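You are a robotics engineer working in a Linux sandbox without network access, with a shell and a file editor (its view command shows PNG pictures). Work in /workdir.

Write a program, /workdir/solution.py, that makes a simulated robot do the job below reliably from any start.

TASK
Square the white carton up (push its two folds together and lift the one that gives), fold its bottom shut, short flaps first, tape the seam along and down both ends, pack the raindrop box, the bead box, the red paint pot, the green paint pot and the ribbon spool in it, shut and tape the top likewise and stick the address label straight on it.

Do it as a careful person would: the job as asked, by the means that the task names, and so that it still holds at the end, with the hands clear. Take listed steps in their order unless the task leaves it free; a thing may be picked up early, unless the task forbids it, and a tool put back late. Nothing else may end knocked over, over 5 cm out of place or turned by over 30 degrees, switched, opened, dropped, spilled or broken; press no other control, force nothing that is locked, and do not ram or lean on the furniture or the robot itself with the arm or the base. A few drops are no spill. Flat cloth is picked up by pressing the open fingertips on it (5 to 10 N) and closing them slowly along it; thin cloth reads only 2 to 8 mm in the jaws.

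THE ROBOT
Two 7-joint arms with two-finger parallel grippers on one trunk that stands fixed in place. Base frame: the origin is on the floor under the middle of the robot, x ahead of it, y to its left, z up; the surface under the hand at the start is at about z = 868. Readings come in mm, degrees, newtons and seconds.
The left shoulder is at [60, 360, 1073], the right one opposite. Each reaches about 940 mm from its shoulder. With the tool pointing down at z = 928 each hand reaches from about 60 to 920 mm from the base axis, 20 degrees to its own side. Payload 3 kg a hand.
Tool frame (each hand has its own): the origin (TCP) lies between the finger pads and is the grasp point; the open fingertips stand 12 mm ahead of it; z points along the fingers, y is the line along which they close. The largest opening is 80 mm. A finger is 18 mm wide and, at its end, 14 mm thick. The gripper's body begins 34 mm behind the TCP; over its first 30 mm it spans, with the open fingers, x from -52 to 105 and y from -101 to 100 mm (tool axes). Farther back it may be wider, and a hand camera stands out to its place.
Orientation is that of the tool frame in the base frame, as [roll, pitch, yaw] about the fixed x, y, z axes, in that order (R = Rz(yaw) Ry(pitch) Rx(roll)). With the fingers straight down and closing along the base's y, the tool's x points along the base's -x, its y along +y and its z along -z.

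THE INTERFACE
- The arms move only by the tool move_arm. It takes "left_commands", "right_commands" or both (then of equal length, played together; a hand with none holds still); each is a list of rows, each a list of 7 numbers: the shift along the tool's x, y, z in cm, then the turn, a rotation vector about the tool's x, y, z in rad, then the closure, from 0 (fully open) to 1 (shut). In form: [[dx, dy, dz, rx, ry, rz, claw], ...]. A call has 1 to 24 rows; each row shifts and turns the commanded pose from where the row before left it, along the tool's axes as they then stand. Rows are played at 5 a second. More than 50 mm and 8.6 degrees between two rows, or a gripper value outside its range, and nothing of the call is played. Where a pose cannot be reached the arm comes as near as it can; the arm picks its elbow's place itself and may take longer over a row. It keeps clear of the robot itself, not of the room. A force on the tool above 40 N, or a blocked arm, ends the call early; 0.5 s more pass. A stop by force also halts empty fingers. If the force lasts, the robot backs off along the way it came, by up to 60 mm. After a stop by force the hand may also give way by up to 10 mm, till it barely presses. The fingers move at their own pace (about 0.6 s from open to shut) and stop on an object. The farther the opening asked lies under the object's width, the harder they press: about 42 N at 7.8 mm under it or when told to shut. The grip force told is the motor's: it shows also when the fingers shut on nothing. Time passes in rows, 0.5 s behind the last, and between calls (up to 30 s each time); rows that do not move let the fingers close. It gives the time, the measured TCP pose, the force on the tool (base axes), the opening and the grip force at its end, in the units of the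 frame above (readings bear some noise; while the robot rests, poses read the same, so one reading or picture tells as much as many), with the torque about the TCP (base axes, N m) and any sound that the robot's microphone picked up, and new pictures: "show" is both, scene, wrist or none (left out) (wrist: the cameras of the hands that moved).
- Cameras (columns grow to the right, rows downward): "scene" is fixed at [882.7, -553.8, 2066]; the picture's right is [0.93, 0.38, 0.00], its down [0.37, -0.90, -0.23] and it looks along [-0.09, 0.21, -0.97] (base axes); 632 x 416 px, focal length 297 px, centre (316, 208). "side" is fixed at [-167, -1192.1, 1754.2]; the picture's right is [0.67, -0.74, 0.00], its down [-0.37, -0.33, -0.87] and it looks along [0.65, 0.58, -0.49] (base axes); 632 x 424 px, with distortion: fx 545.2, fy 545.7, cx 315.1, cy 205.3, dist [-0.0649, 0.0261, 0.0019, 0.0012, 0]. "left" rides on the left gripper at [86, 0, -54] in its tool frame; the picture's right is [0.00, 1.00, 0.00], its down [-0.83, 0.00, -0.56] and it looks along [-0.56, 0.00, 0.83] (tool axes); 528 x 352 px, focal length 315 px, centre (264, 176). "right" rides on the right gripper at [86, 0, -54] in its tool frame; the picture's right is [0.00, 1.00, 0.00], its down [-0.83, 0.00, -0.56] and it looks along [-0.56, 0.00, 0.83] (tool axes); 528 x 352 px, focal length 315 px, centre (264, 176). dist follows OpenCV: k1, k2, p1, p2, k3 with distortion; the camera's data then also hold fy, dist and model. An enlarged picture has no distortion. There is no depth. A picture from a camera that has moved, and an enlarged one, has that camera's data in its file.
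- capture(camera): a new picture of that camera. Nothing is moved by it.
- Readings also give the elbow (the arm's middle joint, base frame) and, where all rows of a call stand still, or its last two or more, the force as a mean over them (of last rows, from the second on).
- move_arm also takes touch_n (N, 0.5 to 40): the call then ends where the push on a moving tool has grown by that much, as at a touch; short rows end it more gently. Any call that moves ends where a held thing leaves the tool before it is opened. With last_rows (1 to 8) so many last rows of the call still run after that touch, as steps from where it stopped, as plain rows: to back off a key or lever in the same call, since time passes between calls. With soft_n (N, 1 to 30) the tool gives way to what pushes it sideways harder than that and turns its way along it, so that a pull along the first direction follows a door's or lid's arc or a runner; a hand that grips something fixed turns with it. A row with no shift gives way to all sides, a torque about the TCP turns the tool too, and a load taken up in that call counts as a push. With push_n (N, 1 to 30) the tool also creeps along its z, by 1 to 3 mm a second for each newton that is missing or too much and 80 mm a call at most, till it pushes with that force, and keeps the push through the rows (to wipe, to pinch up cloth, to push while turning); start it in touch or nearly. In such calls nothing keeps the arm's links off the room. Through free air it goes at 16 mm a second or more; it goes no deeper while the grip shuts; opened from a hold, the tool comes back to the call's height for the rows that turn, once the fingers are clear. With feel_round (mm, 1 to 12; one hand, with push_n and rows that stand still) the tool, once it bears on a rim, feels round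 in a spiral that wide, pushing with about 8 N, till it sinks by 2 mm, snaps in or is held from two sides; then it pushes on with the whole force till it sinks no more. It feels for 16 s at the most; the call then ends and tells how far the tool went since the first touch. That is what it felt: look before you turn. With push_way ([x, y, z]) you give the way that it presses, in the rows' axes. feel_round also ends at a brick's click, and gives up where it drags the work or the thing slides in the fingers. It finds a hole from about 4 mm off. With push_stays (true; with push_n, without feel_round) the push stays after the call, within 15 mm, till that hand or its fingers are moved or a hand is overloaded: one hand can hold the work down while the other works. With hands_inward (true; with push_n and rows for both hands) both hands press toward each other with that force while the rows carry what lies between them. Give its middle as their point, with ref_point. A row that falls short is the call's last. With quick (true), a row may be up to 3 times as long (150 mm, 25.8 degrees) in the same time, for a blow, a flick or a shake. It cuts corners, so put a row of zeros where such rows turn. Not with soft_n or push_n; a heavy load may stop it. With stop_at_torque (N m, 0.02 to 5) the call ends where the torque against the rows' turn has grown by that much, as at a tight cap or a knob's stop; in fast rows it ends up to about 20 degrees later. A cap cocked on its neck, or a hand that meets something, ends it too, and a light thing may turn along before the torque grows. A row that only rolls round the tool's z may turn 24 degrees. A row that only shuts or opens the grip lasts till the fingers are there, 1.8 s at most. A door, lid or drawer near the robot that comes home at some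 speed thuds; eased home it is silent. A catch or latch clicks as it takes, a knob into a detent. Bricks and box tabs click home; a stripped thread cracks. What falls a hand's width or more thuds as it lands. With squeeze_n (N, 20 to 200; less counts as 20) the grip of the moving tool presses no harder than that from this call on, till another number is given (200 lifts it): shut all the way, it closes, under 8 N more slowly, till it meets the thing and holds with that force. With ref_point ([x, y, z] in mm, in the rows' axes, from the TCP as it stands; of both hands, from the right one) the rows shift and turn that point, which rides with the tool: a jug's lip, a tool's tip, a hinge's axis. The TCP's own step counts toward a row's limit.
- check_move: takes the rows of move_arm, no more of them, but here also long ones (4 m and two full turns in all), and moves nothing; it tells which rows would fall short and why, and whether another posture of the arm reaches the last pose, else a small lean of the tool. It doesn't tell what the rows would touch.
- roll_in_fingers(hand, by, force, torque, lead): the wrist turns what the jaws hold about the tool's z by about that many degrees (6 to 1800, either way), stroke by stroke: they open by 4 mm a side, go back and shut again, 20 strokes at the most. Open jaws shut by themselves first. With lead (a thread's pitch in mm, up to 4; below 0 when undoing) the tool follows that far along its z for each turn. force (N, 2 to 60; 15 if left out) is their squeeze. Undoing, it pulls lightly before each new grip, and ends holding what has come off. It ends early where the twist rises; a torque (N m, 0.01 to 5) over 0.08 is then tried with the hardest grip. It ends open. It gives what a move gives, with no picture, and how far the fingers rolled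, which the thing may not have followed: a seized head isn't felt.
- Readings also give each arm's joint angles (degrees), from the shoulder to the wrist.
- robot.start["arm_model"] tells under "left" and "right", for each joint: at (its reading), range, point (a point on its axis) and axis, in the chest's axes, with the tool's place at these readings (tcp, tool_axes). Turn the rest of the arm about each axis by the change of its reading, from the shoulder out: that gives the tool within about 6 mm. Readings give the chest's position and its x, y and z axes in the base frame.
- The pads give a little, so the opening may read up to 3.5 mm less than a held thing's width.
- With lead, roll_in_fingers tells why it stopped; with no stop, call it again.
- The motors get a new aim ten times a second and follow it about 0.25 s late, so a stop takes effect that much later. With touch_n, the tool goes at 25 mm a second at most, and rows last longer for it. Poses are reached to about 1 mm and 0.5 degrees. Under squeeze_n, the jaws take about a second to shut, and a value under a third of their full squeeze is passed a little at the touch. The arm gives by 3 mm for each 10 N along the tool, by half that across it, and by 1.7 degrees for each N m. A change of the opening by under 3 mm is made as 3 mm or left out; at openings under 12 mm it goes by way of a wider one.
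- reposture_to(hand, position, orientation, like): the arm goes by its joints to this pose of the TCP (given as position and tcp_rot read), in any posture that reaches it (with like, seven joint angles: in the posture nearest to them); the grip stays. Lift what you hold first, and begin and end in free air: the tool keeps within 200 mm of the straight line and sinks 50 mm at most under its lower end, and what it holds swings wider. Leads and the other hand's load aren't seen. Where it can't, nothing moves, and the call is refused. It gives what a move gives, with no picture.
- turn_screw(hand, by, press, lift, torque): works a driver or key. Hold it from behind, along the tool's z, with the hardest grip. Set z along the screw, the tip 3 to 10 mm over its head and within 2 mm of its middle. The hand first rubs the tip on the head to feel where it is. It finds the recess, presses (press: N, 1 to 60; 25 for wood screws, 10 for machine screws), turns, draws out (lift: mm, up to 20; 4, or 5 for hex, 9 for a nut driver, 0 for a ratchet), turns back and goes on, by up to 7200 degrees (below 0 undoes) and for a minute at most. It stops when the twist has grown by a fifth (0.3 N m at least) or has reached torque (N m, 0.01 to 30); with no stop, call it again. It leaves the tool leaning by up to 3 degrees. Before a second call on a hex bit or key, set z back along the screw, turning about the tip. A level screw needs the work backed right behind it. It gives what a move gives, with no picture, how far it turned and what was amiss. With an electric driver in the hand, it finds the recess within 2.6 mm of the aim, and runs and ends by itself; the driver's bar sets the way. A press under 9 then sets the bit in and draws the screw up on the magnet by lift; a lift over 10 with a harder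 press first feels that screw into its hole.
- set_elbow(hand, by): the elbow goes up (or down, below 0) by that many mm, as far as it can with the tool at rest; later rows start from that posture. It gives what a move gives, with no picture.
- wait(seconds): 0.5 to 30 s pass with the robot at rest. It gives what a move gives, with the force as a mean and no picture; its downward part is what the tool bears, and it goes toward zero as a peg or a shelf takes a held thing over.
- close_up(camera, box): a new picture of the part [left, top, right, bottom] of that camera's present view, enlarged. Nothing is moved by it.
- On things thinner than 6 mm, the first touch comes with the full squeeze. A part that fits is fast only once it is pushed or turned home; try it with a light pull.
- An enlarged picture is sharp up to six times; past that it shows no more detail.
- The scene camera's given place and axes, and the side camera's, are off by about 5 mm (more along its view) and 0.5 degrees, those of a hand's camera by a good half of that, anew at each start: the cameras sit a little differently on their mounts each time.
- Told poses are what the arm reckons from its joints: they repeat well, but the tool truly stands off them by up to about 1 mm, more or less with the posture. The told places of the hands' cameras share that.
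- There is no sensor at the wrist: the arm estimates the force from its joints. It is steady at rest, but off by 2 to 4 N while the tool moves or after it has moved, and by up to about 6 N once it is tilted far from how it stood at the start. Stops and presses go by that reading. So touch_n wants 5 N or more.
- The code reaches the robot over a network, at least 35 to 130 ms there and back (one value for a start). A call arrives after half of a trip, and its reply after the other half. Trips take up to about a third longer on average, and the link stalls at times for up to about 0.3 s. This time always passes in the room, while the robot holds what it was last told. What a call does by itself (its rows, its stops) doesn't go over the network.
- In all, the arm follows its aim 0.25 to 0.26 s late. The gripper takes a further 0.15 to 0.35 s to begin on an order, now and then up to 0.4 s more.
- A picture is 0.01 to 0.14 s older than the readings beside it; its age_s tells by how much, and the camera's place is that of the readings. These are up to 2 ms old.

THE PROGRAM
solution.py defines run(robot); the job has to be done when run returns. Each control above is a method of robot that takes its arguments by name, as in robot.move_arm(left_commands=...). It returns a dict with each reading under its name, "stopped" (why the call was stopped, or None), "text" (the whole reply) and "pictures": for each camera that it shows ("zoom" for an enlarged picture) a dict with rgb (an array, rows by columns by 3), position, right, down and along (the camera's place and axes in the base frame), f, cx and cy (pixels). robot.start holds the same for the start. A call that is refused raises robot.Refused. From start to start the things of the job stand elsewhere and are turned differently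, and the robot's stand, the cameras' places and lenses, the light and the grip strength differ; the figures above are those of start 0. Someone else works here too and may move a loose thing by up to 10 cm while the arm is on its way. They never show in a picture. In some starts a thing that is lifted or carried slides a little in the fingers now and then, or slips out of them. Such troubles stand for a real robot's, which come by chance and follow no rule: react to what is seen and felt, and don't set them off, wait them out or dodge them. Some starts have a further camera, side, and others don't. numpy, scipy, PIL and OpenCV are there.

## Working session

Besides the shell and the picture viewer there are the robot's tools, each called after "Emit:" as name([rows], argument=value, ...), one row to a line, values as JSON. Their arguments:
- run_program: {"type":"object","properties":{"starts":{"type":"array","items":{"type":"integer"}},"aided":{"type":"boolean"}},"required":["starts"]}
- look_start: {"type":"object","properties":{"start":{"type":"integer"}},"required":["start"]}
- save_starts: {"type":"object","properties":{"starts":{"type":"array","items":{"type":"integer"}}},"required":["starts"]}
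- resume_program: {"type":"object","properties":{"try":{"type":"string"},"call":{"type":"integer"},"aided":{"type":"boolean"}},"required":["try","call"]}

Start 0 reads:
time_s: 0.0
left_position: [507.5, 180.3, 1167.2]
left_tcp_rot: [-179.9, 0.0, 179.8]
left_ft_force: [0.0, 0.0, 0.0]
left_ft_torque: [0.0, 0.0, 0.0]
left_gripper_width: 80.0
left_grip_force: 0.0
left_joint angles: [12.5, -14.4, 8.5, 120.1, 2.2, 74.2, 19.9]
left_elbow: [58.0, 348.1, 1398.9]
right_position: [570.9, -208.4, 1209.4]
right_tcp_rot: [180.0, 0.0, -180.0]
right_ft_force: [0.0, 0.0, 0.0]
right_ft_torque: [0.0, 0.0, 0.0]
right_gripper_width: 80.0
right_grip_force: 0.0
right_joint angles: [10.9, -5.4, 5.4, 104.4, 0.5, 80.9, 16.2]
right_elbow: [110.1, -343.0, 1394.8]
chest position: [0.0, 0.0, 1072.9]
chest axes: [[1.0, -0.0002, 0.0], [0.0002, 1.0, 0.0], [0.0, 0.0, 1.0]]
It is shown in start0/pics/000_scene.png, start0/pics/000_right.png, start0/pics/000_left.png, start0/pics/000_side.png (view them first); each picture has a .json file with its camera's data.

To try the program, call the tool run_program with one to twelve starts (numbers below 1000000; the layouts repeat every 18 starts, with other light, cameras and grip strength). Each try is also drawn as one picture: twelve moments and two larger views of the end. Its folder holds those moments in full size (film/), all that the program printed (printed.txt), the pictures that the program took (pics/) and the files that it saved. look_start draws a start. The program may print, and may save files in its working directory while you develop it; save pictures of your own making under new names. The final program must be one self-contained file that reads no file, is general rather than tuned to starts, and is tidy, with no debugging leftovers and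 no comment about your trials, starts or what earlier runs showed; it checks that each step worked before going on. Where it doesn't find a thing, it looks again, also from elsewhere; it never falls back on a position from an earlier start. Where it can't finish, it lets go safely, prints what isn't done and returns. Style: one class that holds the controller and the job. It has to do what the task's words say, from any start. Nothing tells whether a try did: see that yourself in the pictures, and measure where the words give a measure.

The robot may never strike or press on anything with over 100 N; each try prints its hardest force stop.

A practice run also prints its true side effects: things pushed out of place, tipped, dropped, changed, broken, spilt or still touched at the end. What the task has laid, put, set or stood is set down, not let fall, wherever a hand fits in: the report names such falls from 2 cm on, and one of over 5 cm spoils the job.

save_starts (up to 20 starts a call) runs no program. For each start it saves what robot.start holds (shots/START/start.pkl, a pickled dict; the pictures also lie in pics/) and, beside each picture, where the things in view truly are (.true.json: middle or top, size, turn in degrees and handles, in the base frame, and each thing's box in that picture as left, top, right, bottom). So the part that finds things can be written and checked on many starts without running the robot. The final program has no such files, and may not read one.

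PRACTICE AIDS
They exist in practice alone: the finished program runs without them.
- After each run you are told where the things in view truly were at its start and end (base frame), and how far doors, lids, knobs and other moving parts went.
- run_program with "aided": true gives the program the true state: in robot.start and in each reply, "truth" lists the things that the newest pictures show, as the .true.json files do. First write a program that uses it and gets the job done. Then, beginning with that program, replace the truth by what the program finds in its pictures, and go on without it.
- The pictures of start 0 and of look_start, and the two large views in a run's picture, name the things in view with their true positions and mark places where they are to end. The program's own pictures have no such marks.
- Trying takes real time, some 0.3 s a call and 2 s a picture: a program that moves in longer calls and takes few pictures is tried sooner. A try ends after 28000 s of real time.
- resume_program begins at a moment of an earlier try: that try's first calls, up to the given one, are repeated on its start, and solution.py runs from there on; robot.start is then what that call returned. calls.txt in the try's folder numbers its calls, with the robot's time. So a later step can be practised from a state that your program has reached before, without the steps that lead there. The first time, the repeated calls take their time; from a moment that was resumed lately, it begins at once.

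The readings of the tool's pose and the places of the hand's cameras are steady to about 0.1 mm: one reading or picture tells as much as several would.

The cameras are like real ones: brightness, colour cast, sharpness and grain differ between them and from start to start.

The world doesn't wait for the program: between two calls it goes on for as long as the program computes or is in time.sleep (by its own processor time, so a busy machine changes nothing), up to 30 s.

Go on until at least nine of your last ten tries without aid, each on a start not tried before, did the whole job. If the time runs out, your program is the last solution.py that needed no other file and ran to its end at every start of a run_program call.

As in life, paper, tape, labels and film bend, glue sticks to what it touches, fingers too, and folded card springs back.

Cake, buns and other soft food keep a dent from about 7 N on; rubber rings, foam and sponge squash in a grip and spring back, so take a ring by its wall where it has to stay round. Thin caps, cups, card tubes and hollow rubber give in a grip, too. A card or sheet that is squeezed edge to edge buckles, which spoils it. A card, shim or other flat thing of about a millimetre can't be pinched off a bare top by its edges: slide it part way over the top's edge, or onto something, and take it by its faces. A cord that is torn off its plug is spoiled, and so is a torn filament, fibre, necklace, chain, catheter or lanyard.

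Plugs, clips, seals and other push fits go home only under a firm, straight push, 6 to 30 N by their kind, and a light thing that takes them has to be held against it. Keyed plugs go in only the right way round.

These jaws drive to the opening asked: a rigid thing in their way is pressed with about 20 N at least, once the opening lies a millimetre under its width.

```bash
cd /workdir; ls -laR . | head -50; nproc; free -g; python3 -c "import cv2, numpy, scipy; print(cv2.__version__, numpy.__version__, scipy.__version__)"
```

```text
.:
total 16
drwxr-xr-x  4 agent agent 4096 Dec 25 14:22 .
drwxr-xr-x 22 root  root  4096 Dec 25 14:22 ..
drwxr-xr-x  2 agent agent 4096 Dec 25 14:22 pics
drwxr-xr-x  3 agent agent 4096 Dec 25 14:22 start0

./pics:
total 8
drwxr-xr-x 2 agent agent 4096 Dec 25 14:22 .
drwxr-xr-x 4 agent agent 4096 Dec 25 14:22 ..

./start0:
total 12
drwxr-xr-x 3 agent agent 4096 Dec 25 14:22 .
drwxr-xr-x 4 agent agent 4096 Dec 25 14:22 ..
drwxr-xr-x 2 agent agent 4096 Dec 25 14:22 pics

./start0/pics:
total 1344
drwxr-xr-x 2 agent agent   4096 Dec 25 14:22 .
drwxr-xr-x 3 agent agent   4096 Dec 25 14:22 ..
-rw-r--r-- 1 agent agent    194 Jan  1  1970 000_left.json
-rw-r--r-- 1 agent agent 262490 Jan  1  1970 000_left.png
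-rw-r--r-- 1 agent agent    195 Jan  1  1970 000_right.json
-rw-r--r-- 1 agent agent 261309 Jan  1  1970 000_right.png
-rw-r--r-- 1 agent agent    196 Jan  1  1970 000_scene.json
-rw-r--r-- 1 agent agent 431741 Jan  1  1970 000_scene.png
-rw-r--r-- 1 agent agent    274 Jan  1  1970 000_side.json
-rw-r--r-- 1 agent agent 385035 Jan  1  1970 000_side.png
2
               total        used        free      shared  buff/cache   available
Mem:               3           0           3           0           0           3
Swap:              0           0           0
4.12.0 2.3.5 1.16.1
```

View /workdir/start0/pics/000_scene.png

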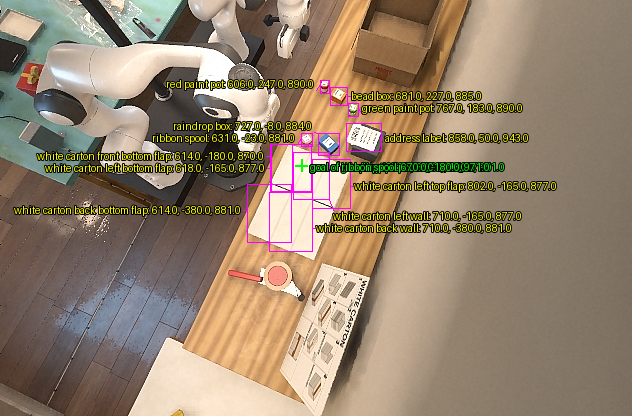

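View /workdir/start0/pics/000_side.png

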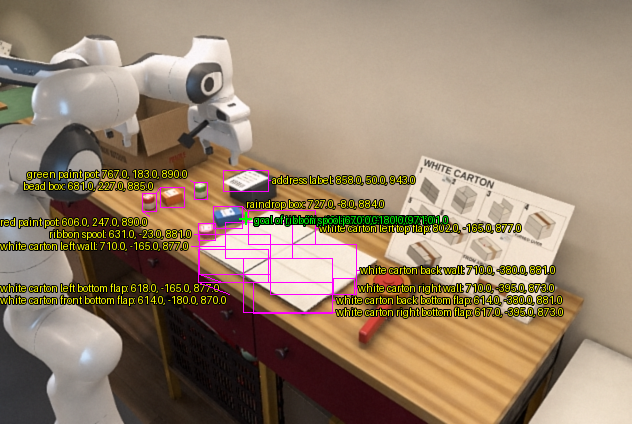

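View /workdir/start0/pics/000_left.png

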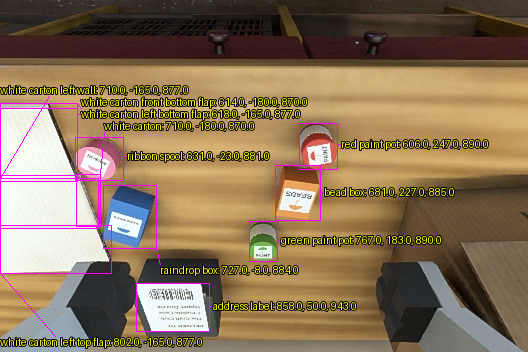

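View /workdir/start0/pics/000_right.png

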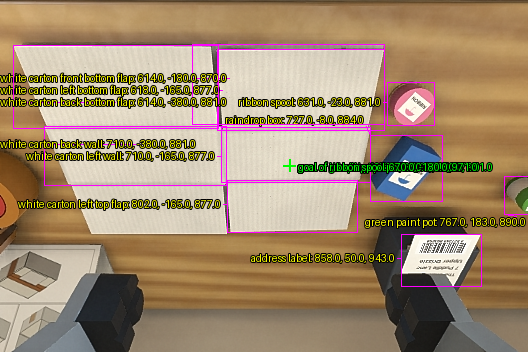

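Emit:
save_starts(starts=[0,1,2,3,4,5,6,7,8,9,10,11,12,13,14,15,16,17])

```text
shots/0: start.pkl, pics/000_scene.true.json, pics/000_right.true.json, pics/000_left.true.json, pics/000_side.true.json
shots/1: start.pkl, pics/000_scene.true.json, pics/000_right.true.json, pics/000_left.true.json, pics/000_side.true.json
shots/2: start.pkl, pics/000_scene.true.json, pics/000_right.true.json, pics/000_left.true.json, pics/000_side.true.json
shots/3: start.pkl, pics/000_scene.true.json, pics/000_right.true.json, pics/000_left.true.json, pics/000_side.true.json
shots/4: start.pkl, pics/000_scene.true.json, pics/000_right.true.json, pics/000_left.true.json, pics/000_side.true.json
shots/5: start.pkl, pics/000_scene.true.json, pics/000_right.true.json, pics/000_left.true.json, pics/000_side.true.json
shots/6: start.pkl, pics/000_scene.true.json, pics/000_right.true.json, pics/000_left.true.json, pics/000_side.true.json
shots/7: start.pkl, pics/000_scene.true.json, pics/000_right.true.json, pics/000_left.true.json, pics/000_side.true.json
shots/8: start.pkl, pics/000_scene.true.json, pics/000_right.true.json, pics/000_left.true.json, pics/000_side.true.json
shots/9: start.pkl, pics/000_scene.true.json, pics/000_right.true.json, pics/000_left.true.json, pics/000_side.true.json
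shots/10: start.pkl, pics/000_scene.true.json, pics/000_right.true.json, pics/000_left.true.json, pics/000_side.true.json
shots/11: start.pkl, pics/000_scene.true.json, pics/000_right.true.json, pics/000_left.true.json, pics/000_side.true.json
shots/12: start.pkl, pics/000_scene.true.json, pics/000_right.true.json, pics/000_left.true.json, pics/000_side.true.json
shots/13: start.pkl, pics/000_scene.true.json, pics/000_right.true.json, pics/000_left.true.json, pics/000_side.true.json
shots/14: start.pkl, pics/000_scene.true.json, pics/000_right.true.json, pics/000_left.true.json, pics/000_side.true.json
shots/15: start.pkl, pics/000_scene.true.json, pics/000_right.true.json, pics/000_left.true.json, pics/000_side.true.json
shots/16: start.pkl, pics/000_scene.true.json, pics/000_right.true.json, pics/000_left.true.json, pics/000_side.true.json
shots/17: start.pkl, pics/000_scene.true.json, pics/000_right.true.json, pics/000_left.true.json, pics/000_side.true.json
```

```bash
cd /workdir; cat start0/pics/*.json; ls -R shots | head -40
```

```text
{"position": [420.9, 180.9, 1221.6], "right": [0.0021, 1.0, 0.0001], "down": [0.8267, -0.0018, 0.5627], "along": [0.5627, -0.0011, -0.8267], "f": 315.2, "cx": 264.0, "cy": 176.0, "age_s": 0.031}{"position": [484.1, -208.2, 1262.6], "right": [-0.0004, 1.0, 0.0012], "down": [0.8267, -0.0003, 0.5627], "along": [0.5627, 0.0013, -0.8267], "f": 315.2, "cx": 264.0, "cy": 176.0, "age_s": 0.045}{"position": [882.7, -553.8, 2066.0], "right": [0.9265, 0.3763, 0.0], "down": [0.3663, -0.9016, -0.2301], "along": [-0.0866, 0.2132, -0.9732], "f": 296.7, "cx": 316.0, "cy": 208.0, "age_s": 0.079}{"position": [-167.0, -1192.1, 1754.2], "right": [0.6693, -0.743, 0.0], "down": [-0.3671, -0.3307, -0.8694], "along": [0.646, 0.5819, -0.494], "f": 545.2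, "cx": 315.1, "cy": 205.3, "fy": 545.7, "dist": [-0.0649, 0.0261, 0.0019, 0.0012, 0], "model": "radial", "age_s": 0.054}shots:
0
1
10
11
12
13
14
15
16
17
2
3
4
5
6
7
8
9

shots/0:
pics
start.pkl

shots/0/pics:
000_left.json
000_left.png
000_left.true.json
000_right.json
000_right.png
000_right.true.json
000_scene.json
000_scene.png
000_scene.true.json
000_side.json
000_side.png
000_side.true.json

shots/1:
pics
```

```bash
cd /workdir; python3 -c "
import json,pickle
d=json.load(open('shots/0/pics/000_scene.true.json'))
print(type(d))
for t in (d if isinstance(d,list) else d.items()): print(t)
s=pickle.load(open('shots/0/start.pkl','rb'))
for k,v in s.items():
    if k!='pictures': print(k,':',v)
"
```

```text
<class 'dict'>
('time_s', 0.0)
('things', [{'name': 'white carton', 'centre': [710.0, -180.0, 870.0], 'size': [230.0, 91.0, 4.0], 'yaw': -90.0, 'tilt': 0, 'foot_top_z': [868.0, 871.0]}, {'name': 'raindrop box', 'centre': [727.0, -8.0, 884.0], 'size': [50.0, 80.0, 32.0], 'yaw': -114.0, 'tilt': 0, 'foot_top_z': [868.0, 900.0], 'box': [318, 133, 339, 155]}, {'name': 'white carton inside', 'top': [670.0, -180.0, 971.0], 'size': [218.0, 188.0], 'yaw': -90.0}, {'name': 'bead box', 'centre': [681.0, 227.0, 885.0], 'size': [45.0, 60.0, 35.0], 'yaw': -100.0, 'tilt': 0, 'foot_top_z': [868.0, 903.0], 'box': [330, 87, 347, 105]}, {'name': 'red paint pot', 'centre': [606.0, 247.0, 890.0], 'size': [40.0, 40.0, 45.0], 'yaw': -168.0, 'tilt': 0, 'foot_top_z': [868.0, 913.0], 'box': [320, 80, 329, 93]}, {'name': 'green paint pot', 'centre': [767.0, 183.0, 890.0], 'size': [40.0, 40.0, 45.0], 'yaw': 91.0, 'tilt': 0, 'foot_top_z': [868.0, 913.0], 'box': [348, 103, 358, 116]}, {'name': 'ribbon spool', 'centre': [631.0, -23.0, 881.0], 'size': [48.0, 48.0, 26.0], 'yaw': -124.0, 'tilt':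 0, 'foot_top_z': [868.0, 894.0], 'box': [301, 133, 312, 146]}, {'name': 'address label', 'centre': [858.0, 50.0, 943.0], 'size': [92.0, 120.0, 0.0], 'yaw': -90.0, 'tilt': 0, 'foot_top_z': [943.0, 944.0], 'box': [346, 123, 381, 151]}, {'name': 'white carton left bottom flap', 'centre': [618.0, -165.0, 877.0], 'handles': [[575.0, -197.0, 878.0]], 'moves': 'turns', 'axis': [0.0, -1.0, 0.03], 'pivot': [668.0, -165.0, 877.0], 'now': 0.0, 'shut_open': [90.0, 0.0], 'box': [271, 144, 311, 191]}, {'name': 'white carton front bottom flap', 'centre': [614.0, -180.0, 870.0], 'handles': [[571.0, -143.0, 870.0]], 'moves': 'turns', 'axis': [0.0, 1.0, 0.0], 'pivot': [664.0, -180.0, 870.0], 'now': 0.0, 'shut_open': [90.0, 0.0], 'box': [270, 144, 292, 192]}, {'name': 'white carton left wall', 'centre': [710.0, -165.0, 877.0], 'moves': 'turns', 'axis': [-1.0, 0.0, 0.0], 'pivot': [710.0, -265.0, 879.0], 'now': 2.0, 'shut_open': [90.0, 0.0], 'box': [293, 152, 329, 199]}, {'name': 'white carton back bottom flap', 'centre': [614.0, -380.0, 881.0], 'handles': [[571.0, -417.0, 881.0]], 'moves': 'turns', 'axis': [0.0, -1.0, 0.0], 'pivot': [664.0, -380.0, 881.0], 'now': 0.0, 'shut_open': [90.0, 0.0], 'box': [247, 184, 291, 242]}, {'name': 'white carton right bottom flap', 'centre': [617.0, -395.0, 873.0], 'handles': [[575.0, -363.0, 872.0]], 'moves': 'turns', 'axis': [0.0, 1.0, -0.03], 'pivot': [668.0, -395.0, 873.0], 'now': -0.0, 'shut_open': [90.0, 0.0]}, {'name': 'white carton back wall', 'centre': [710.0, -380.0, 881.0], 'moves': 'turns', 'axis': [-1.0, 0.0, 0.0], 'pivot': [710.0, -495.0, 879.0], 'now': 178.0, 'shut_open': [90.0, 0.0], 'box': [269, 192, 312, 251]}, {'name': 'white carton left top flap', 'centre': [802.0, -165.0, 877.0], 'handles': [[845.0, -165.0, 877.0]], 'moves': 'turns', 'axis':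 [0.0, 1.0, -0.03], 'pivot': [752.0, -165.0, 877.0], 'now': 0.0, 'shut_open': [90.0, 0.0], 'box': [312, 159, 350, 208]}, {'name': 'white carton right wall', 'centre': [710.0, -395.0, 873.0], 'moves': 'turns', 'axis': [-1.0, 0.0, 0.0], 'pivot': [710.0, -295.0, 871.0], 'now': 2.0, 'shut_open': [90.0, 0.0]}])
stopped : None
text : time_s: 0.0
left_position: [507.5, 180.3, 1167.2]
left_tcp_rot: [-179.9, 0.0, 179.8]
left_ft_force: [0.0, 0.0, 0.0]
left_ft_torque: [0.0, 0.0, 0.0]
left_gripper_width: 80.0
left_grip_force: 0.0
left_joint angles: [12.5, -14.4, 8.5, 120.1, 2.2, 74.2, 19.9]
left_elbow: [58.0, 348.1, 1398.9]
right_position: [570.9, -208.4, 1209.4]
right_tcp_rot: [180.0, 0.0, -180.0]
right_ft_force: [0.0, 0.0, 0.0]
right_ft_torque: [0.0, 0.0, 0.0]
right_gripper_width: 80.0
right_grip_force: 0.0
right_joint angles: [10.9, -5.4, 5.4, 104.4, 0.5, 80.9, 16.2]
right_elbow: [110.1, -343.0, 1394.8]
chest position: [0.0, 0.0, 1072.9]
chest axes: [[1.0, -0.0002, 0.0], [0.0002, 1.0, 0.0], [0.0, 0.0, 1.0]]
time_s : 0.0
left_position : [507.5, 180.3, 1167.2]
left_tcp_rot : [-179.9, 0.0, 179.8]
left_ft_force : [0.0, 0.0, 0.0]
left_ft_torque : [0.0, 0.0, 0.0]
left_gripper_width : 80.0
left_grip_force : 0.0
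left_joint angles : [12.5, -14.4, 8.5, 120.1, 2.2, 74.2, 19.9]
left_elbow : [58.0, 348.1, 1398.9]
right_position : [570.9, -208.4, 1209.4]
right_tcp_rot : [180.0, 0.0, -180.0]
right_ft_force : [0.0, 0.0, 0.0]
right_ft_torque : [0.0, 0.0, 0.0]
right_gripper_width : 80.0
right_grip_force : 0.0
right_joint angles : [10.9, -5.4, 5.4, 104.4, 0.5, 80.9, 16.2]
right_elbow : [110.1, -343.0, 1394.8]
chest position : [0.0, 0.0, 1072.9]
chest axes : [[1.0, -0.0002, 0.0], [0.0002, 1.0, 0.0], [0.0, 0.0, 1.0]]
arm_model : {'left': {'at': [12.47, -14.44, 8.47, 120.08, 2.23, 74.18, 19.91], 'range': [[-164.0, 164.0], [-99.0, 99.0], [-164.0, 164.0], [6.0, 174.0], [-164.0, 164.0], [-33.0, 179.0], [-209.0, 119.0]], 'point': [[60.0, 360.0, 0.0], [60.0, 360.0, 0.0], [-16.9, 377.0, 306.0], [57.6, 348.1, 326.4], [424.7, 210.6, 301.2], [424.7, 210.6, 301.2], [507.3, 180.3, 194.3]], 'axis': [[0.0, 0.0, -1.0], [0.2159, 0.9764, 0.0], [0.2435, -0.0538, -0.9684], [0.3528, 0.935, 0.0367], [-0.9038, 0.3303, 0.272], [0.3431, 0.9393, -0.0008], [-0.0003, 0.0009, 1.0]], 'slides': [False, False, False, False, False, False, False], 'tcp': [507.4, 180.2, 94.3], 'tool_axes': [[-1.0, 0.0026, -0.0003], [0.0026, 1.0, -0.0009], [0.0003, -0.0009, -1.0]]}, 'right': {'at': [10.88, -5.37, 5.38, 104.4, 0.52, 80.94, 16.17], 'range': [[-164.0, 164.0], [-99.0, 99.0], [-164.0, 164.0], [6.0, 174.0], [-164.0, 164.0], [-33.0, 179.0], [-209.0, 119.0]], 'point': [[60.0, -360.0, 0.0], [60.0, -360.0, 0.0], [30.9, -365.6, 314.6], [109.8, -342.6, 322.3], [486.3, -232.8, 343.4], [486.3, -232.8, 343.4], [570.8, -208.3, 236.4]], 'axis': [[0.0, 0.0, 1.0], [-0.1887, 0.982, 0.0], [-0.092, -0.0177, 0.9956], [-0.2795, 0.9601, -0.0088], [0.9486, 0.2747, -0.1572], [-0.2782, 0.9605, 0.0001], [0.0002, 0.0002, -1.0]], 'slides': [False, False, False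, False, False, False, False], 'tcp': [570.9, -208.2, 136.4], 'tool_axes': [[-1.0, 0.0003, -0.0002], [0.0003, 1.0, 0.0002], [0.0002, 0.0002, -1.0]]}}
```

```bash
cd /workdir; cat > summ.py <<'E'
import json,pickle,glob
for s in range(18):
    th={}
    for f in glob.glob(f'shots/{s}/pics/*.true.json'):
        for t in json.load(open(f))['things']: th[t['name']]=t
    st=pickle.load(open(f'shots/{s}/start.pkl','rb'))
    print('==',s,list(st['pictures']),st['left_position'],st['right_position'],st['chest position'], st['pictures']['scene']['position'])
    for n,t in th.items():
        if 'size' in t: print('   ',n,t.get('centre',t.get('top')),t['size'],t['yaw'],t.get('foot_top_z'))
E
python3 summ.py | head -200
python3 -c "
from PIL import Image
W=Image.new('RGB',(632*3,416*3))
for k in range(2):
  for i in range(9):
    W.paste(Image.open(f'shots/{i+9*k}/pics/000_scene.png'),(632*(i%3),416*(i//3)))
  W.save(f'pics/scenes{k}.png')
"
```

```text
== 0 ['scene', 'right', 'left', 'side'] [507.5, 180.3, 1167.2] [570.9, -208.4, 1209.4] [0.0, 0.0, 1072.9] [ 882.7 -553.8 2066. ]
    white carton [710.0, -180.0, 870.0] [230.0, 91.0, 4.0] -90.0 [868.0, 871.0]
    raindrop box [727.0, -8.0, 884.0] [50.0, 80.0, 32.0] -114.0 [868.0, 900.0]
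    white carton inside [670.0, -180.0, 971.0] [218.0, 188.0] -90.0 None
    bead box [681.0, 227.0, 885.0] [45.0, 60.0, 35.0] -100.0 [868.0, 903.0]
    red paint pot [606.0, 247.0, 890.0] [40.0, 40.0, 45.0] -168.0 [868.0, 913.0]
    green paint pot [767.0, 183.0, 890.0] [40.0, 40.0, 45.0] 91.0 [868.0, 913.0]
    ribbon spool [631.0, -23.0, 881.0] [48.0, 48.0, 26.0] -124.0 [868.0, 894.0]
    address label [858.0, 50.0, 943.0] [92.0, 120.0, 0.0] -90.0 [943.0, 944.0]
== 1 ['scene', 'right', 'left', 'side'] [598.5, 108.2, 1159.4] [612.4, -328.8, 1161.7] [-0.2, -0.0, 1072.8] [ 698.2  -22.7 2084.6]
    white carton [610.0, -237.0, 870.0] [230.0, 91.0, 4.0] -89.0 [868.0, 871.0]
    raindrop box [635.0, 225.0, 884.0] [50.0, 80.0, 32.0] -89.0 [868.0, 900.0]
    white carton inside [571.0, -238.0, 971.0] [218.0, 188.0] -89.0 None
    bead box [565.0, 88.0, 885.0] [45.0, 60.0, 35.0] 86.0 [868.0, 903.0]
    red paint pot [813.0, -143.0, 890.0] [40.0, 40.0, 45.0] -177.0 [868.0, 913.0]
    green paint pot [663.0, 37.0, 890.0] [40.0, 40.0, 45.0] 67.0 [868.0, 913.0]
    ribbon spool [628.0, -52.0, 881.0] [48.0, 48.0, 26.0] -79.0 [868.0, 894.0]
    address label [765.0, 21.0, 943.0] [92.0, 120.0, 0.0] -98.0 [943.0, 944.0]
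== 2 ['scene', 'right', 'left', 'side'] [615.7, 169.7, 1174.2] [488.4, -250.9, 1163.7] [0.0, 0.0, 1073.0] [ 700.5 -490.3 2099.7]
    white carton [663.0, -235.0, 870.0] [230.0, 91.0, 4.0] -99.0 [868.0, 871.0]
    raindrop box [642.0, -40.0, 884.0] [50.0, 80.0, 32.0] 88.0 [868.0, 900.0]
    white carton inside [624.0, -229.0, 971.0] [218.0, 188.0] -99.0 None
    bead box [606.0, 193.0, 885.0] [45.0, 60.0, 35.0] 162.0 [868.0, 903.0]
    red paint pot [527.0, -31.0, 890.0] [40.0, 40.0, 45.0] -79.0 [868.0, 913.0]
    green paint pot [500.0, 74.0, 890.0] [40.0, 40.0, 45.0] 126.0 [868.0, 913.0]
    ribbon spool [609.0, 54.0, 881.0] [48.0, 48.0, 26.0] 167.0 [868.0, 894.0]
    address label [763.0, 29.0, 943.0] [92.0, 120.0, 0.0] -57.0 [943.0, 944.0]
    label feeder [782.0, 42.0, 905.0] [120.0, 118.0, 75.0] -57.0 [868.0, 943.0]
== 3 ['scene', 'right', 'left', 'side'] [535.6, 185.9, 1191.1] [550.5, -362.1, 1231.7] [0.1, -0.1, 1073.0] [ 759.2 -304.  2114.1]
    white carton [610.0, -245.0, 870.0] [230.0, 91.0, 4.0] -93.0 [868.0, 871.0]
    raindrop box [646.0, -61.0, 884.0] [50.0, 80.0, 32.0] -24.0 [868.0, 900.0]
    white carton inside [571.0, -243.0, 971.0] [218.0, 188.0] -93.0 None
    bead box [727.0, 41.0, 885.0] [45.0, 60.0, 35.0] -145.0 [868.0, 903.0]
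    red paint pot [523.0, -15.0, 890.0] [40.0, 40.0, 45.0] -58.0 [868.0, 913.0]
    green paint pot [520.0, 229.0, 890.0] [40.0, 40.0, 45.0] -169.0 [868.0, 913.0]
    ribbon spool [517.0, 145.0, 881.0] [48.0, 48.0, 26.0] -143.0 [868.0, 894.0]
    address label [816.0, -88.0, 943.0] [92.0, 120.0, 0.0] -86.0 [943.0, 944.0]
== 4 ['scene', 'right', 'left', 'side'] [572.4, 158.4, 1201.5] [455.5, -285.2, 1124.8] [0.0, -0.1, 1073.0] [ 829.5 -487.1 2081.5]
    white carton [543.0, -219.0, 870.0] [230.0, 91.0, 4.0] -70.0 [868.0, 871.0]
    raindrop box [488.0, 1.0, 884.0] [50.0, 80.0, 32.0] 112.0 [868.0, 900.0]
    white carton inside [506.0, -233.0, 971.0] [218.0, 188.0] -70.0 None
    bead box [730.0, 78.0, 885.0] [45.0, 60.0, 35.0] -44.0 [868.0, 903.0]
    red paint pot [597.0, -11.0, 890.0] [40.0, 40.0, 45.0] 131.0 [868.0, 913.0]
    green paint pot [773.0, -175.0, 890.0] [40.0, 40.0, 45.0] -84.0 [868.0, 913.0]
    ribbon spool [619.0, 100.0, 881.0] [48.0, 48.0, 26.0] -98.0 [868.0, 894.0]
    address label [754.0, -50.0, 943.0] [92.0, 120.0, 0.0] -90.0 [943.0, 944.0]
== 5 ['scene', 'right', 'left', 'side'] [633.1, 127.3, 1207.4] [508.0, -397.8, 1228.6] [-0.0, 0.0, 1073.0] [ 631.2 -201.3 2097.9]
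    white carton [557.0, -238.0, 870.0] [230.0, 91.0, 4.0] -89.0 [868.0, 871.0]
    raindrop box [563.0, -57.0, 884.0] [50.0, 80.0, 32.0] 42.0 [868.0, 900.0]
    white carton inside [518.0, -239.0, 971.0] [218.0, 188.0] -89.0 None
    bead box [551.0, 173.0, 885.0] [45.0, 60.0, 35.0] 36.0 [868.0, 903.0]
    red paint pot [422.0, -64.0, 890.0] [40.0, 40.0, 45.0] -17.0 [868.0, 913.0]
    green paint pot [499.0, 43.0, 890.0] [40.0, 40.0, 45.0] 160.0 [868.0, 913.0]
    ribbon spool [631.0, 45.0, 881.0] [48.0, 48.0, 26.0] 176.0 [868.0, 894.0]
    address label [730.0, 12.0, 943.0] [92.0, 120.0, 0.0] -106.0 [943.0, 944.0]
    label feeder [752.0, 5.0, 905.0] [120.0, 118.0, 75.0] -106.0 [868.0, 943.0]
== 6 ['scene', 'right', 'left', 'side'] [601.0, 292.1, 1128.4] [478.2, -221.2, 1215.9] [-0.0, -0.1, 1072.8] [ 777.9   26.6 2055.7]
    raindrop box [562.0, 49.0, 884.0] [50.0, 80.0, 32.0] 16.0 [868.0, 900.0]
    white carton inside [462.0, -167.0, 971.0] [218.0, 188.0] -83.0 None
    bead box [624.0, 167.0, 885.0] [45.0, 60.0, 35.0] 13.0 [868.0, 903.0]
    red paint pot [436.0, 92.0, 890.0] [40.0, 40.0, 45.0] -82.0 [868.0, 913.0]
    green paint pot [586.0, 300.0, 890.0] [40.0, 40.0, 45.0] -89.0 [868.0, 913.0]
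    ribbon spool [449.0, 185.0, 881.0] [48.0, 48.0, 26.0] 75.0 [868.0, 894.0]
    address label [749.0, 120.0, 943.0] [92.0, 120.0, 0.0] -64.0 [943.0, 944.0]
    label feeder [770.0, 130.0, 905.0] [120.0, 118.0, 75.0] -64.0 [868.0, 943.0]
    open cardboard box [667.0, 628.0, 988.0] [408.0, 317.0, 240.0] -87.0 [868.0, 1108.0]
== 7 ['scene', 'right', 'left', 'side'] [509.6, 178.7, 1133.9] [619.9, -223.2, 1127.3] [-0.0, -0.2, 1073.1] [ 840.9 -351.8 2089.1]
    white carton [660.0, -130.0, 870.0] [230.0, 91.0, 4.0] -90.0 [868.0, 871.0]
    raindrop box [650.0, 55.0, 884.0] [50.0, 80.0, 32.0] -87.0 [868.0, 900.0]
    white carton inside [620.0, -130.0, 971.0] [218.0, 188.0] -90.0 None
    bead box [719.0, 172.0, 885.0] [45.0, 60.0, 35.0] 91.0 [868.0, 903.0]
    red paint pot [608.0, 285.0, 890.0] [40.0, 40.0, 45.0] 53.0 [868.0, 913.0]
    green paint pot [545.0, 125.0, 890.0] [40.0, 40.0, 45.0] -90.0 [868.0, 913.0]
    ribbon spool [645.0, 167.0, 881.0] [48.0, 48.0, 26.0] -178.0 [868.0, 894.0]
    address label [808.0, 100.0, 943.0] [92.0, 120.0, 0.0] -90.0 [943.0, 944.0]
== 8 ['scene', 'right', 'left', 'side'] [519.9, 124.1, 1151.1] [464.3, -363.3, 1174.0] [0.0, 0.1, 1072.9] [ 775.3 -638.3 2052.6]
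    white carton [560.0, -280.0, 870.0] [230.0, 91.0, 4.0] -90.0 [868.0, 871.0]
    raindrop box [450.0, 10.0, 884.0] [50.0, 80.0, 32.0] -150.0 [868.0, 900.0]
    white carton inside [520.0, -280.0, 971.0] [218.0, 188.0] -90.0 None
    bead box [606.0, -15.0, 885.0] [45.0, 60.0, 35.0] -148.0 [868.0, 903.0]
    red paint pot [426.0, 121.0, 890.0] [40.0, 40.0, 45.0] 10.0 [868.0, 913.0]
    green paint pot [607.0, 82.0, 890.0] [40.0, 40.0, 45.0] 20.0 [868.0, 913.0]
    ribbon spool [508.0, 117.0, 881.0] [48.0, 48.0, 26.0] 32.0 [868.0, 894.0]
    address label [708.0, -50.0, 943.0] [92.0, 120.0, 0.0] -90.0 [943.0, 944.0]
== 9 ['scene', 'right', 'left', 'side'] [604.4, 254.2, 1195.0] [507.3, -273.1, 1197.7] [0.1, -0.1, 1073.1] [ 170.2 -168.  2328.8]
    white carton [725.0, -197.0, 870.0] [230.0, 91.0, 4.0] -104.0 [868.0, 871.0]
    raindrop box [730.0, 9.0, 884.0] [50.0, 80.0, 32.0] 17.0 [868.0, 900.0]
    white carton inside [687.0, -187.0, 971.0] [218.0, 188.0] -104.0 None
    bead box [701.0, 164.0, 885.0] [45.0, 60.0, 35.0] -5.0 [868.0, 903.0]
    red paint pot [647.0, 241.0, 890.0] [40.0, 40.0, 45.0] 9.0 [868.0, 913.0]
    green paint pot [520.0, 59.0, 890.0] [40.0, 40.0, 45.0] 46.0 [868.0, 913.0]
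    ribbon spool [606.0, 117.0, 881.0] [48.0, 48.0, 26.0] -147.0 [868.0, 894.0]
    address label [871.0, -29.0, 943.0] [92.0, 120.0, 0.0] -88.0 [943.0, 944.0]
    open cardboard box [767.0, 578.0, 988.0] [408.0, 317.0, 240.0] -87.0 [868.0, 1108.0]
== 10 ['scene', 'right', 'left', 'side'] [684.4, 121.7, 1139.0] [592.1, -367.1, 1221.8] [0.1, -0.0, 1073.1] [ 876.6 -276.8 2038.3]
    raindrop box [709.0, -88.0, 884.0] [50.0, 80.0, 32.0] 175.0 [868.0, 900.0]
    white carton inside [608.0, -260.0, 971.0] [218.0, 188.0] -92.0 None
    bead box [573.0, 106.0, 885.0] [45.0, 60.0, 35.0] -63.0 [868.0, 903.0]
    red paint pot [564.0, -9.0, 890.0] [40.0, 40.0, 45.0] -129.0 [868.0, 913.0]
    green paint pot [482.0, 127.0, 890.0] [40.0, 40.0, 45.0] 12.0 [868.0, 913.0]
    ribbon spool [481.0, -61.0, 881.0] [48.0, 48.0, 26.0] 162.0 [868.0, 894.0]
    address label [753.0, 78.0, 943.0] [92.0, 120.0, 0.0] -62.0 [943.0, 944.0]
    label feeder [773.0, 88.0, 905.0] [120.0, 118.0, 75.0] -62.0 [868.0, 943.0]
== 11 ['scene', 'right', 'left', 'side'] [501.3, 231.0, 1205.0] [614.3, -233.0, 1135.5] [-0.1, 0.2, 1073.1] [ 791.4 -417.1 2084.4]
    white carton [660.0, -130.0, 870.0] [230.0, 91.0, 4.0] -90.0 [868.0, 871.0]
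    raindrop box [707.0, 53.0, 884.0] [50.0, 80.0, 32.0] -52.0 [868.0, 900.0]
    white carton inside [620.0, -130.0, 971.0] [218.0, 188.0] -90.0 None
    bead box [682.0, 155.0, 885.0] [45.0, 60.0, 35.0] -31.0 [868.0, 903.0]
    red paint pot [522.0, 42.0, 890.0] [40.0, 40.0, 45.0] -38.0 [868.0, 913.0]
    green paint pot [527.0, 277.0, 890.0] [40.0, 40.0, 45.0] 173.0 [868.0, 913.0]
    ribbon spool [711.0, 240.0, 881.0] [48.0, 48.0, 26.0] -138.0 [868.0, 894.0]
    address label [808.0, 100.0, 943.0] [92.0, 120.0, 0.0] -90.0 [943.0, 944.0]
== 12 ['scene', 'right', 'left', 'side'] [533.4, 183.4, 1212.7] [556.9, -342.6, 1178.5] [0.0, 0.1, 1072.9] [ 738.1 -217.8 2109.8]
    white carton [722.0, -260.0, 870.0] [230.0, 91.0, 4.0] -100.0 [868.0, 871.0]
    raindrop box [717.0, 5.0, 884.0] [50.0, 80.0, 32.0] 70.0 [868.0, 900.0]
    white carton inside [683.0, -253.0, 971.0] [218.0, 188.0] -100.0 None
    bead box [696.0, 186.0, 885.0] [45.0, 60.0, 35.0] -41.0 [868.0, 903.0]
    red paint pot [579.0, -47.0, 890.0] [40.0, 40.0, 45.0] -54.0 [868.0, 913.0]
    green paint pot [734.0, -83.0, 890.0] [40.0, 40.0, 45.0] 150.0 [868.0, 913.0]
    ribbon spool [729.0, 99.0, 881.0] [48.0, 48.0, 26.0] 3.0 [868.0, 894.0]
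    address label [870.0, 48.0, 943.0] [92.0, 120.0, 0.0] -79.0 [943.0, 944.0]
== 13 ['scene', 'right', 'left', 'side'] [561.0, 317.2, 1163.5] [630.7, -184.6, 1208.0] [-0.1, -0.1, 1073.2] [ 900.8  -53.9 2066.7]
    white carton [660.0, -80.0, 870.0] [230.0, 91.0, 4.0] -90.0 [868.0, 871.0]
    raindrop box [681.0, 88.0, 884.0] [50.0, 80.0, 32.0] 57.0 [868.0, 900.0]
    white carton inside [620.0, -80.0, 971.0] [218.0, 188.0] -90.0 None
    bead box [653.0, 230.0, 885.0] [45.0, 60.0, 35.0] -104.0 [868.0, 903.0]
    red paint pot [560.0, 86.0, 890.0] [40.0, 40.0, 45.0] 61.0 [868.0, 913.0]
    green paint pot [641.0, 294.0, 890.0] [40.0, 40.0, 45.0] 172.0 [868.0, 913.0]
    ribbon spool [526.0, 324.0, 881.0] [48.0, 48.0, 26.0] 68.0 [868.0, 894.0]
    address label [808.0, 150.0, 943.0] [92.0, 120.0, 0.0] -90.0 [943.0, 944.0]
== 14 ['scene', 'right', 'left', 'side'] [671.2, 129.0, 1143.8] [455.7, -269.9, 1194.3] [-0.0, 0.0, 1072.9] [ 796.9 -479.9 2072.2]
    white carton [587.0, -229.0, 870.0] [230.0, 91.0, 4.0] -91.0 [868.0, 871.0]
    raindrop box [644.0, -29.0, 884.0] [50.0, 80.0, 32.0] -102.0 [868.0, 900.0]
    white carton inside [547.0, -228.0, 971.0] [218.0, 188.0] -91.0 None
    bead box [668.0, 90.0, 885.0] [45.0, 60.0, 35.0] -113.0 [868.0, 903.0]
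    red paint pot [536.0, -44.0, 890.0] [40.0, 40.0, 45.0] -139.0 [868.0, 913.0]
    green paint pot [614.0, 173.0, 890.0] [40.0, 40.0, 45.0] 144.0 [868.0, 913.0]
    ribbon spool [482.0, 42.0, 881.0] [48.0, 48.0, 26.0] 22.0 [868.0, 894.0]
    address label [786.0, -31.0, 943.0] [92.0, 120.0, 0.0] -118.0 [943.0, 944.0]
    label feeder [807.0, -41.0, 905.0] [120.0, 118.0, 75.0] -118.0 [868.0, 943.0]
== 15 ['scene', 'right', 'left', 'side'] [613.6, 255.7, 1142.6] [565.4, -237.5, 1145.5] [0.1, 0.1, 1072.9] [ 893.3 -441.4 2068.8]
    raindrop box [560.0, 39.0, 884.0] [50.0, 80.0, 32.0] -80.0 [868.0, 900.0]
    white carton inside [619.0, -176.0, 971.0] [218.0, 188.0] -90.0 None
    bead box [550.0, 170.0, 885.0] [45.0, 60.0, 35.0] -34.0 [868.0, 903.0]
    red paint pot [541.0, 258.0, 890.0] [40.0, 40.0, 45.0] 60.0 [868.0, 913.0]
    green paint pot [674.0, 215.0, 890.0] [40.0, 40.0, 45.0] 97.0 [868.0, 913.0]
    ribbon spool [746.0, 258.0, 881.0] [48.0, 48.0, 26.0] 1.0 [868.0, 894.0]
    address label [772.0, 88.0, 943.0] [92.0, 120.0, 0.0] -104.0 [943.0, 944.0]
== 16 ['scene', 'right', 'left', 'side'] [483.7, 36.8, 1226.1] [424.2, -364.7, 1205.6] [-0.2, 0.1, 1073.0] [ 623.7 -156.8 2111.9]
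    white carton [659.0, -290.0, 870.0] [230.0, 91.0, 4.0] -108.0 [868.0, 871.0]
    raindrop box [674.0, 168.0, 884.0] [50.0, 80.0, 32.0] -52.0 [868.0, 900.0]
    white carton inside [622.0, -278.0, 971.0] [218.0, 188.0] -108.0 None
    bead box [566.0, 32.0, 885.0] [45.0, 60.0, 35.0] 126.0 [868.0, 903.0]
    red paint pot [486.0, -194.0, 890.0] [40.0, 40.0, 45.0] -109.0 [868.0, 913.0]
    green paint pot [567.0, -48.0, 890.0] [40.0, 40.0, 45.0] -76.0 [868.0, 913.0]
    ribbon spool [653.0, -52.0, 881.0] [48.0, 48.0, 26.0] -156.0 [868.0, 894.0]
    address label [805.0, -76.0, 943.0] [92.0, 120.0, 0.0] -84.0 [943.0, 944.0]
== 17 ['scene', 'right', 'left', 'side'] [580.6, 332.2, 1216.7] [576.3, -117.9, 1163.6] [0.1, -0.1, 1073.0] [ 878.7 -197.3 2060.7]
    white carton [610.0, -80.0, 870.0] [230.0, 91.0, 4.0] -90.0 [868.0, 871.0]
    raindrop box [645.0, 97.0, 884.0] [50.0, 80.0, 32.0] 3.0 [868.0, 900.0]
    white carton inside [570.0, -80.0, 971.0] [218.0, 188.0] -90.0 None
    bead box [632.0, 287.0, 885.0] [45.0, 60.0, 35.0] 33.0 [868.0, 903.0]
    red paint pot [499.0, 150.0, 890.0] [40.0, 40.0, 45.0] -123.0 [868.0, 913.0]
    green paint pot [492.0, 313.0, 890.0] [40.0, 40.0, 45.0] 19.0 [868.0, 913.0]
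    ribbon spool [479.0, 242.0, 881.0] [48.0, 48.0, 26.0] -117.0 [868.0, 894.0]
    address label [758.0, 150.0, 943.0] [92.0, 120.0, 0.0] -90.0 [943.0, 944.0]
```

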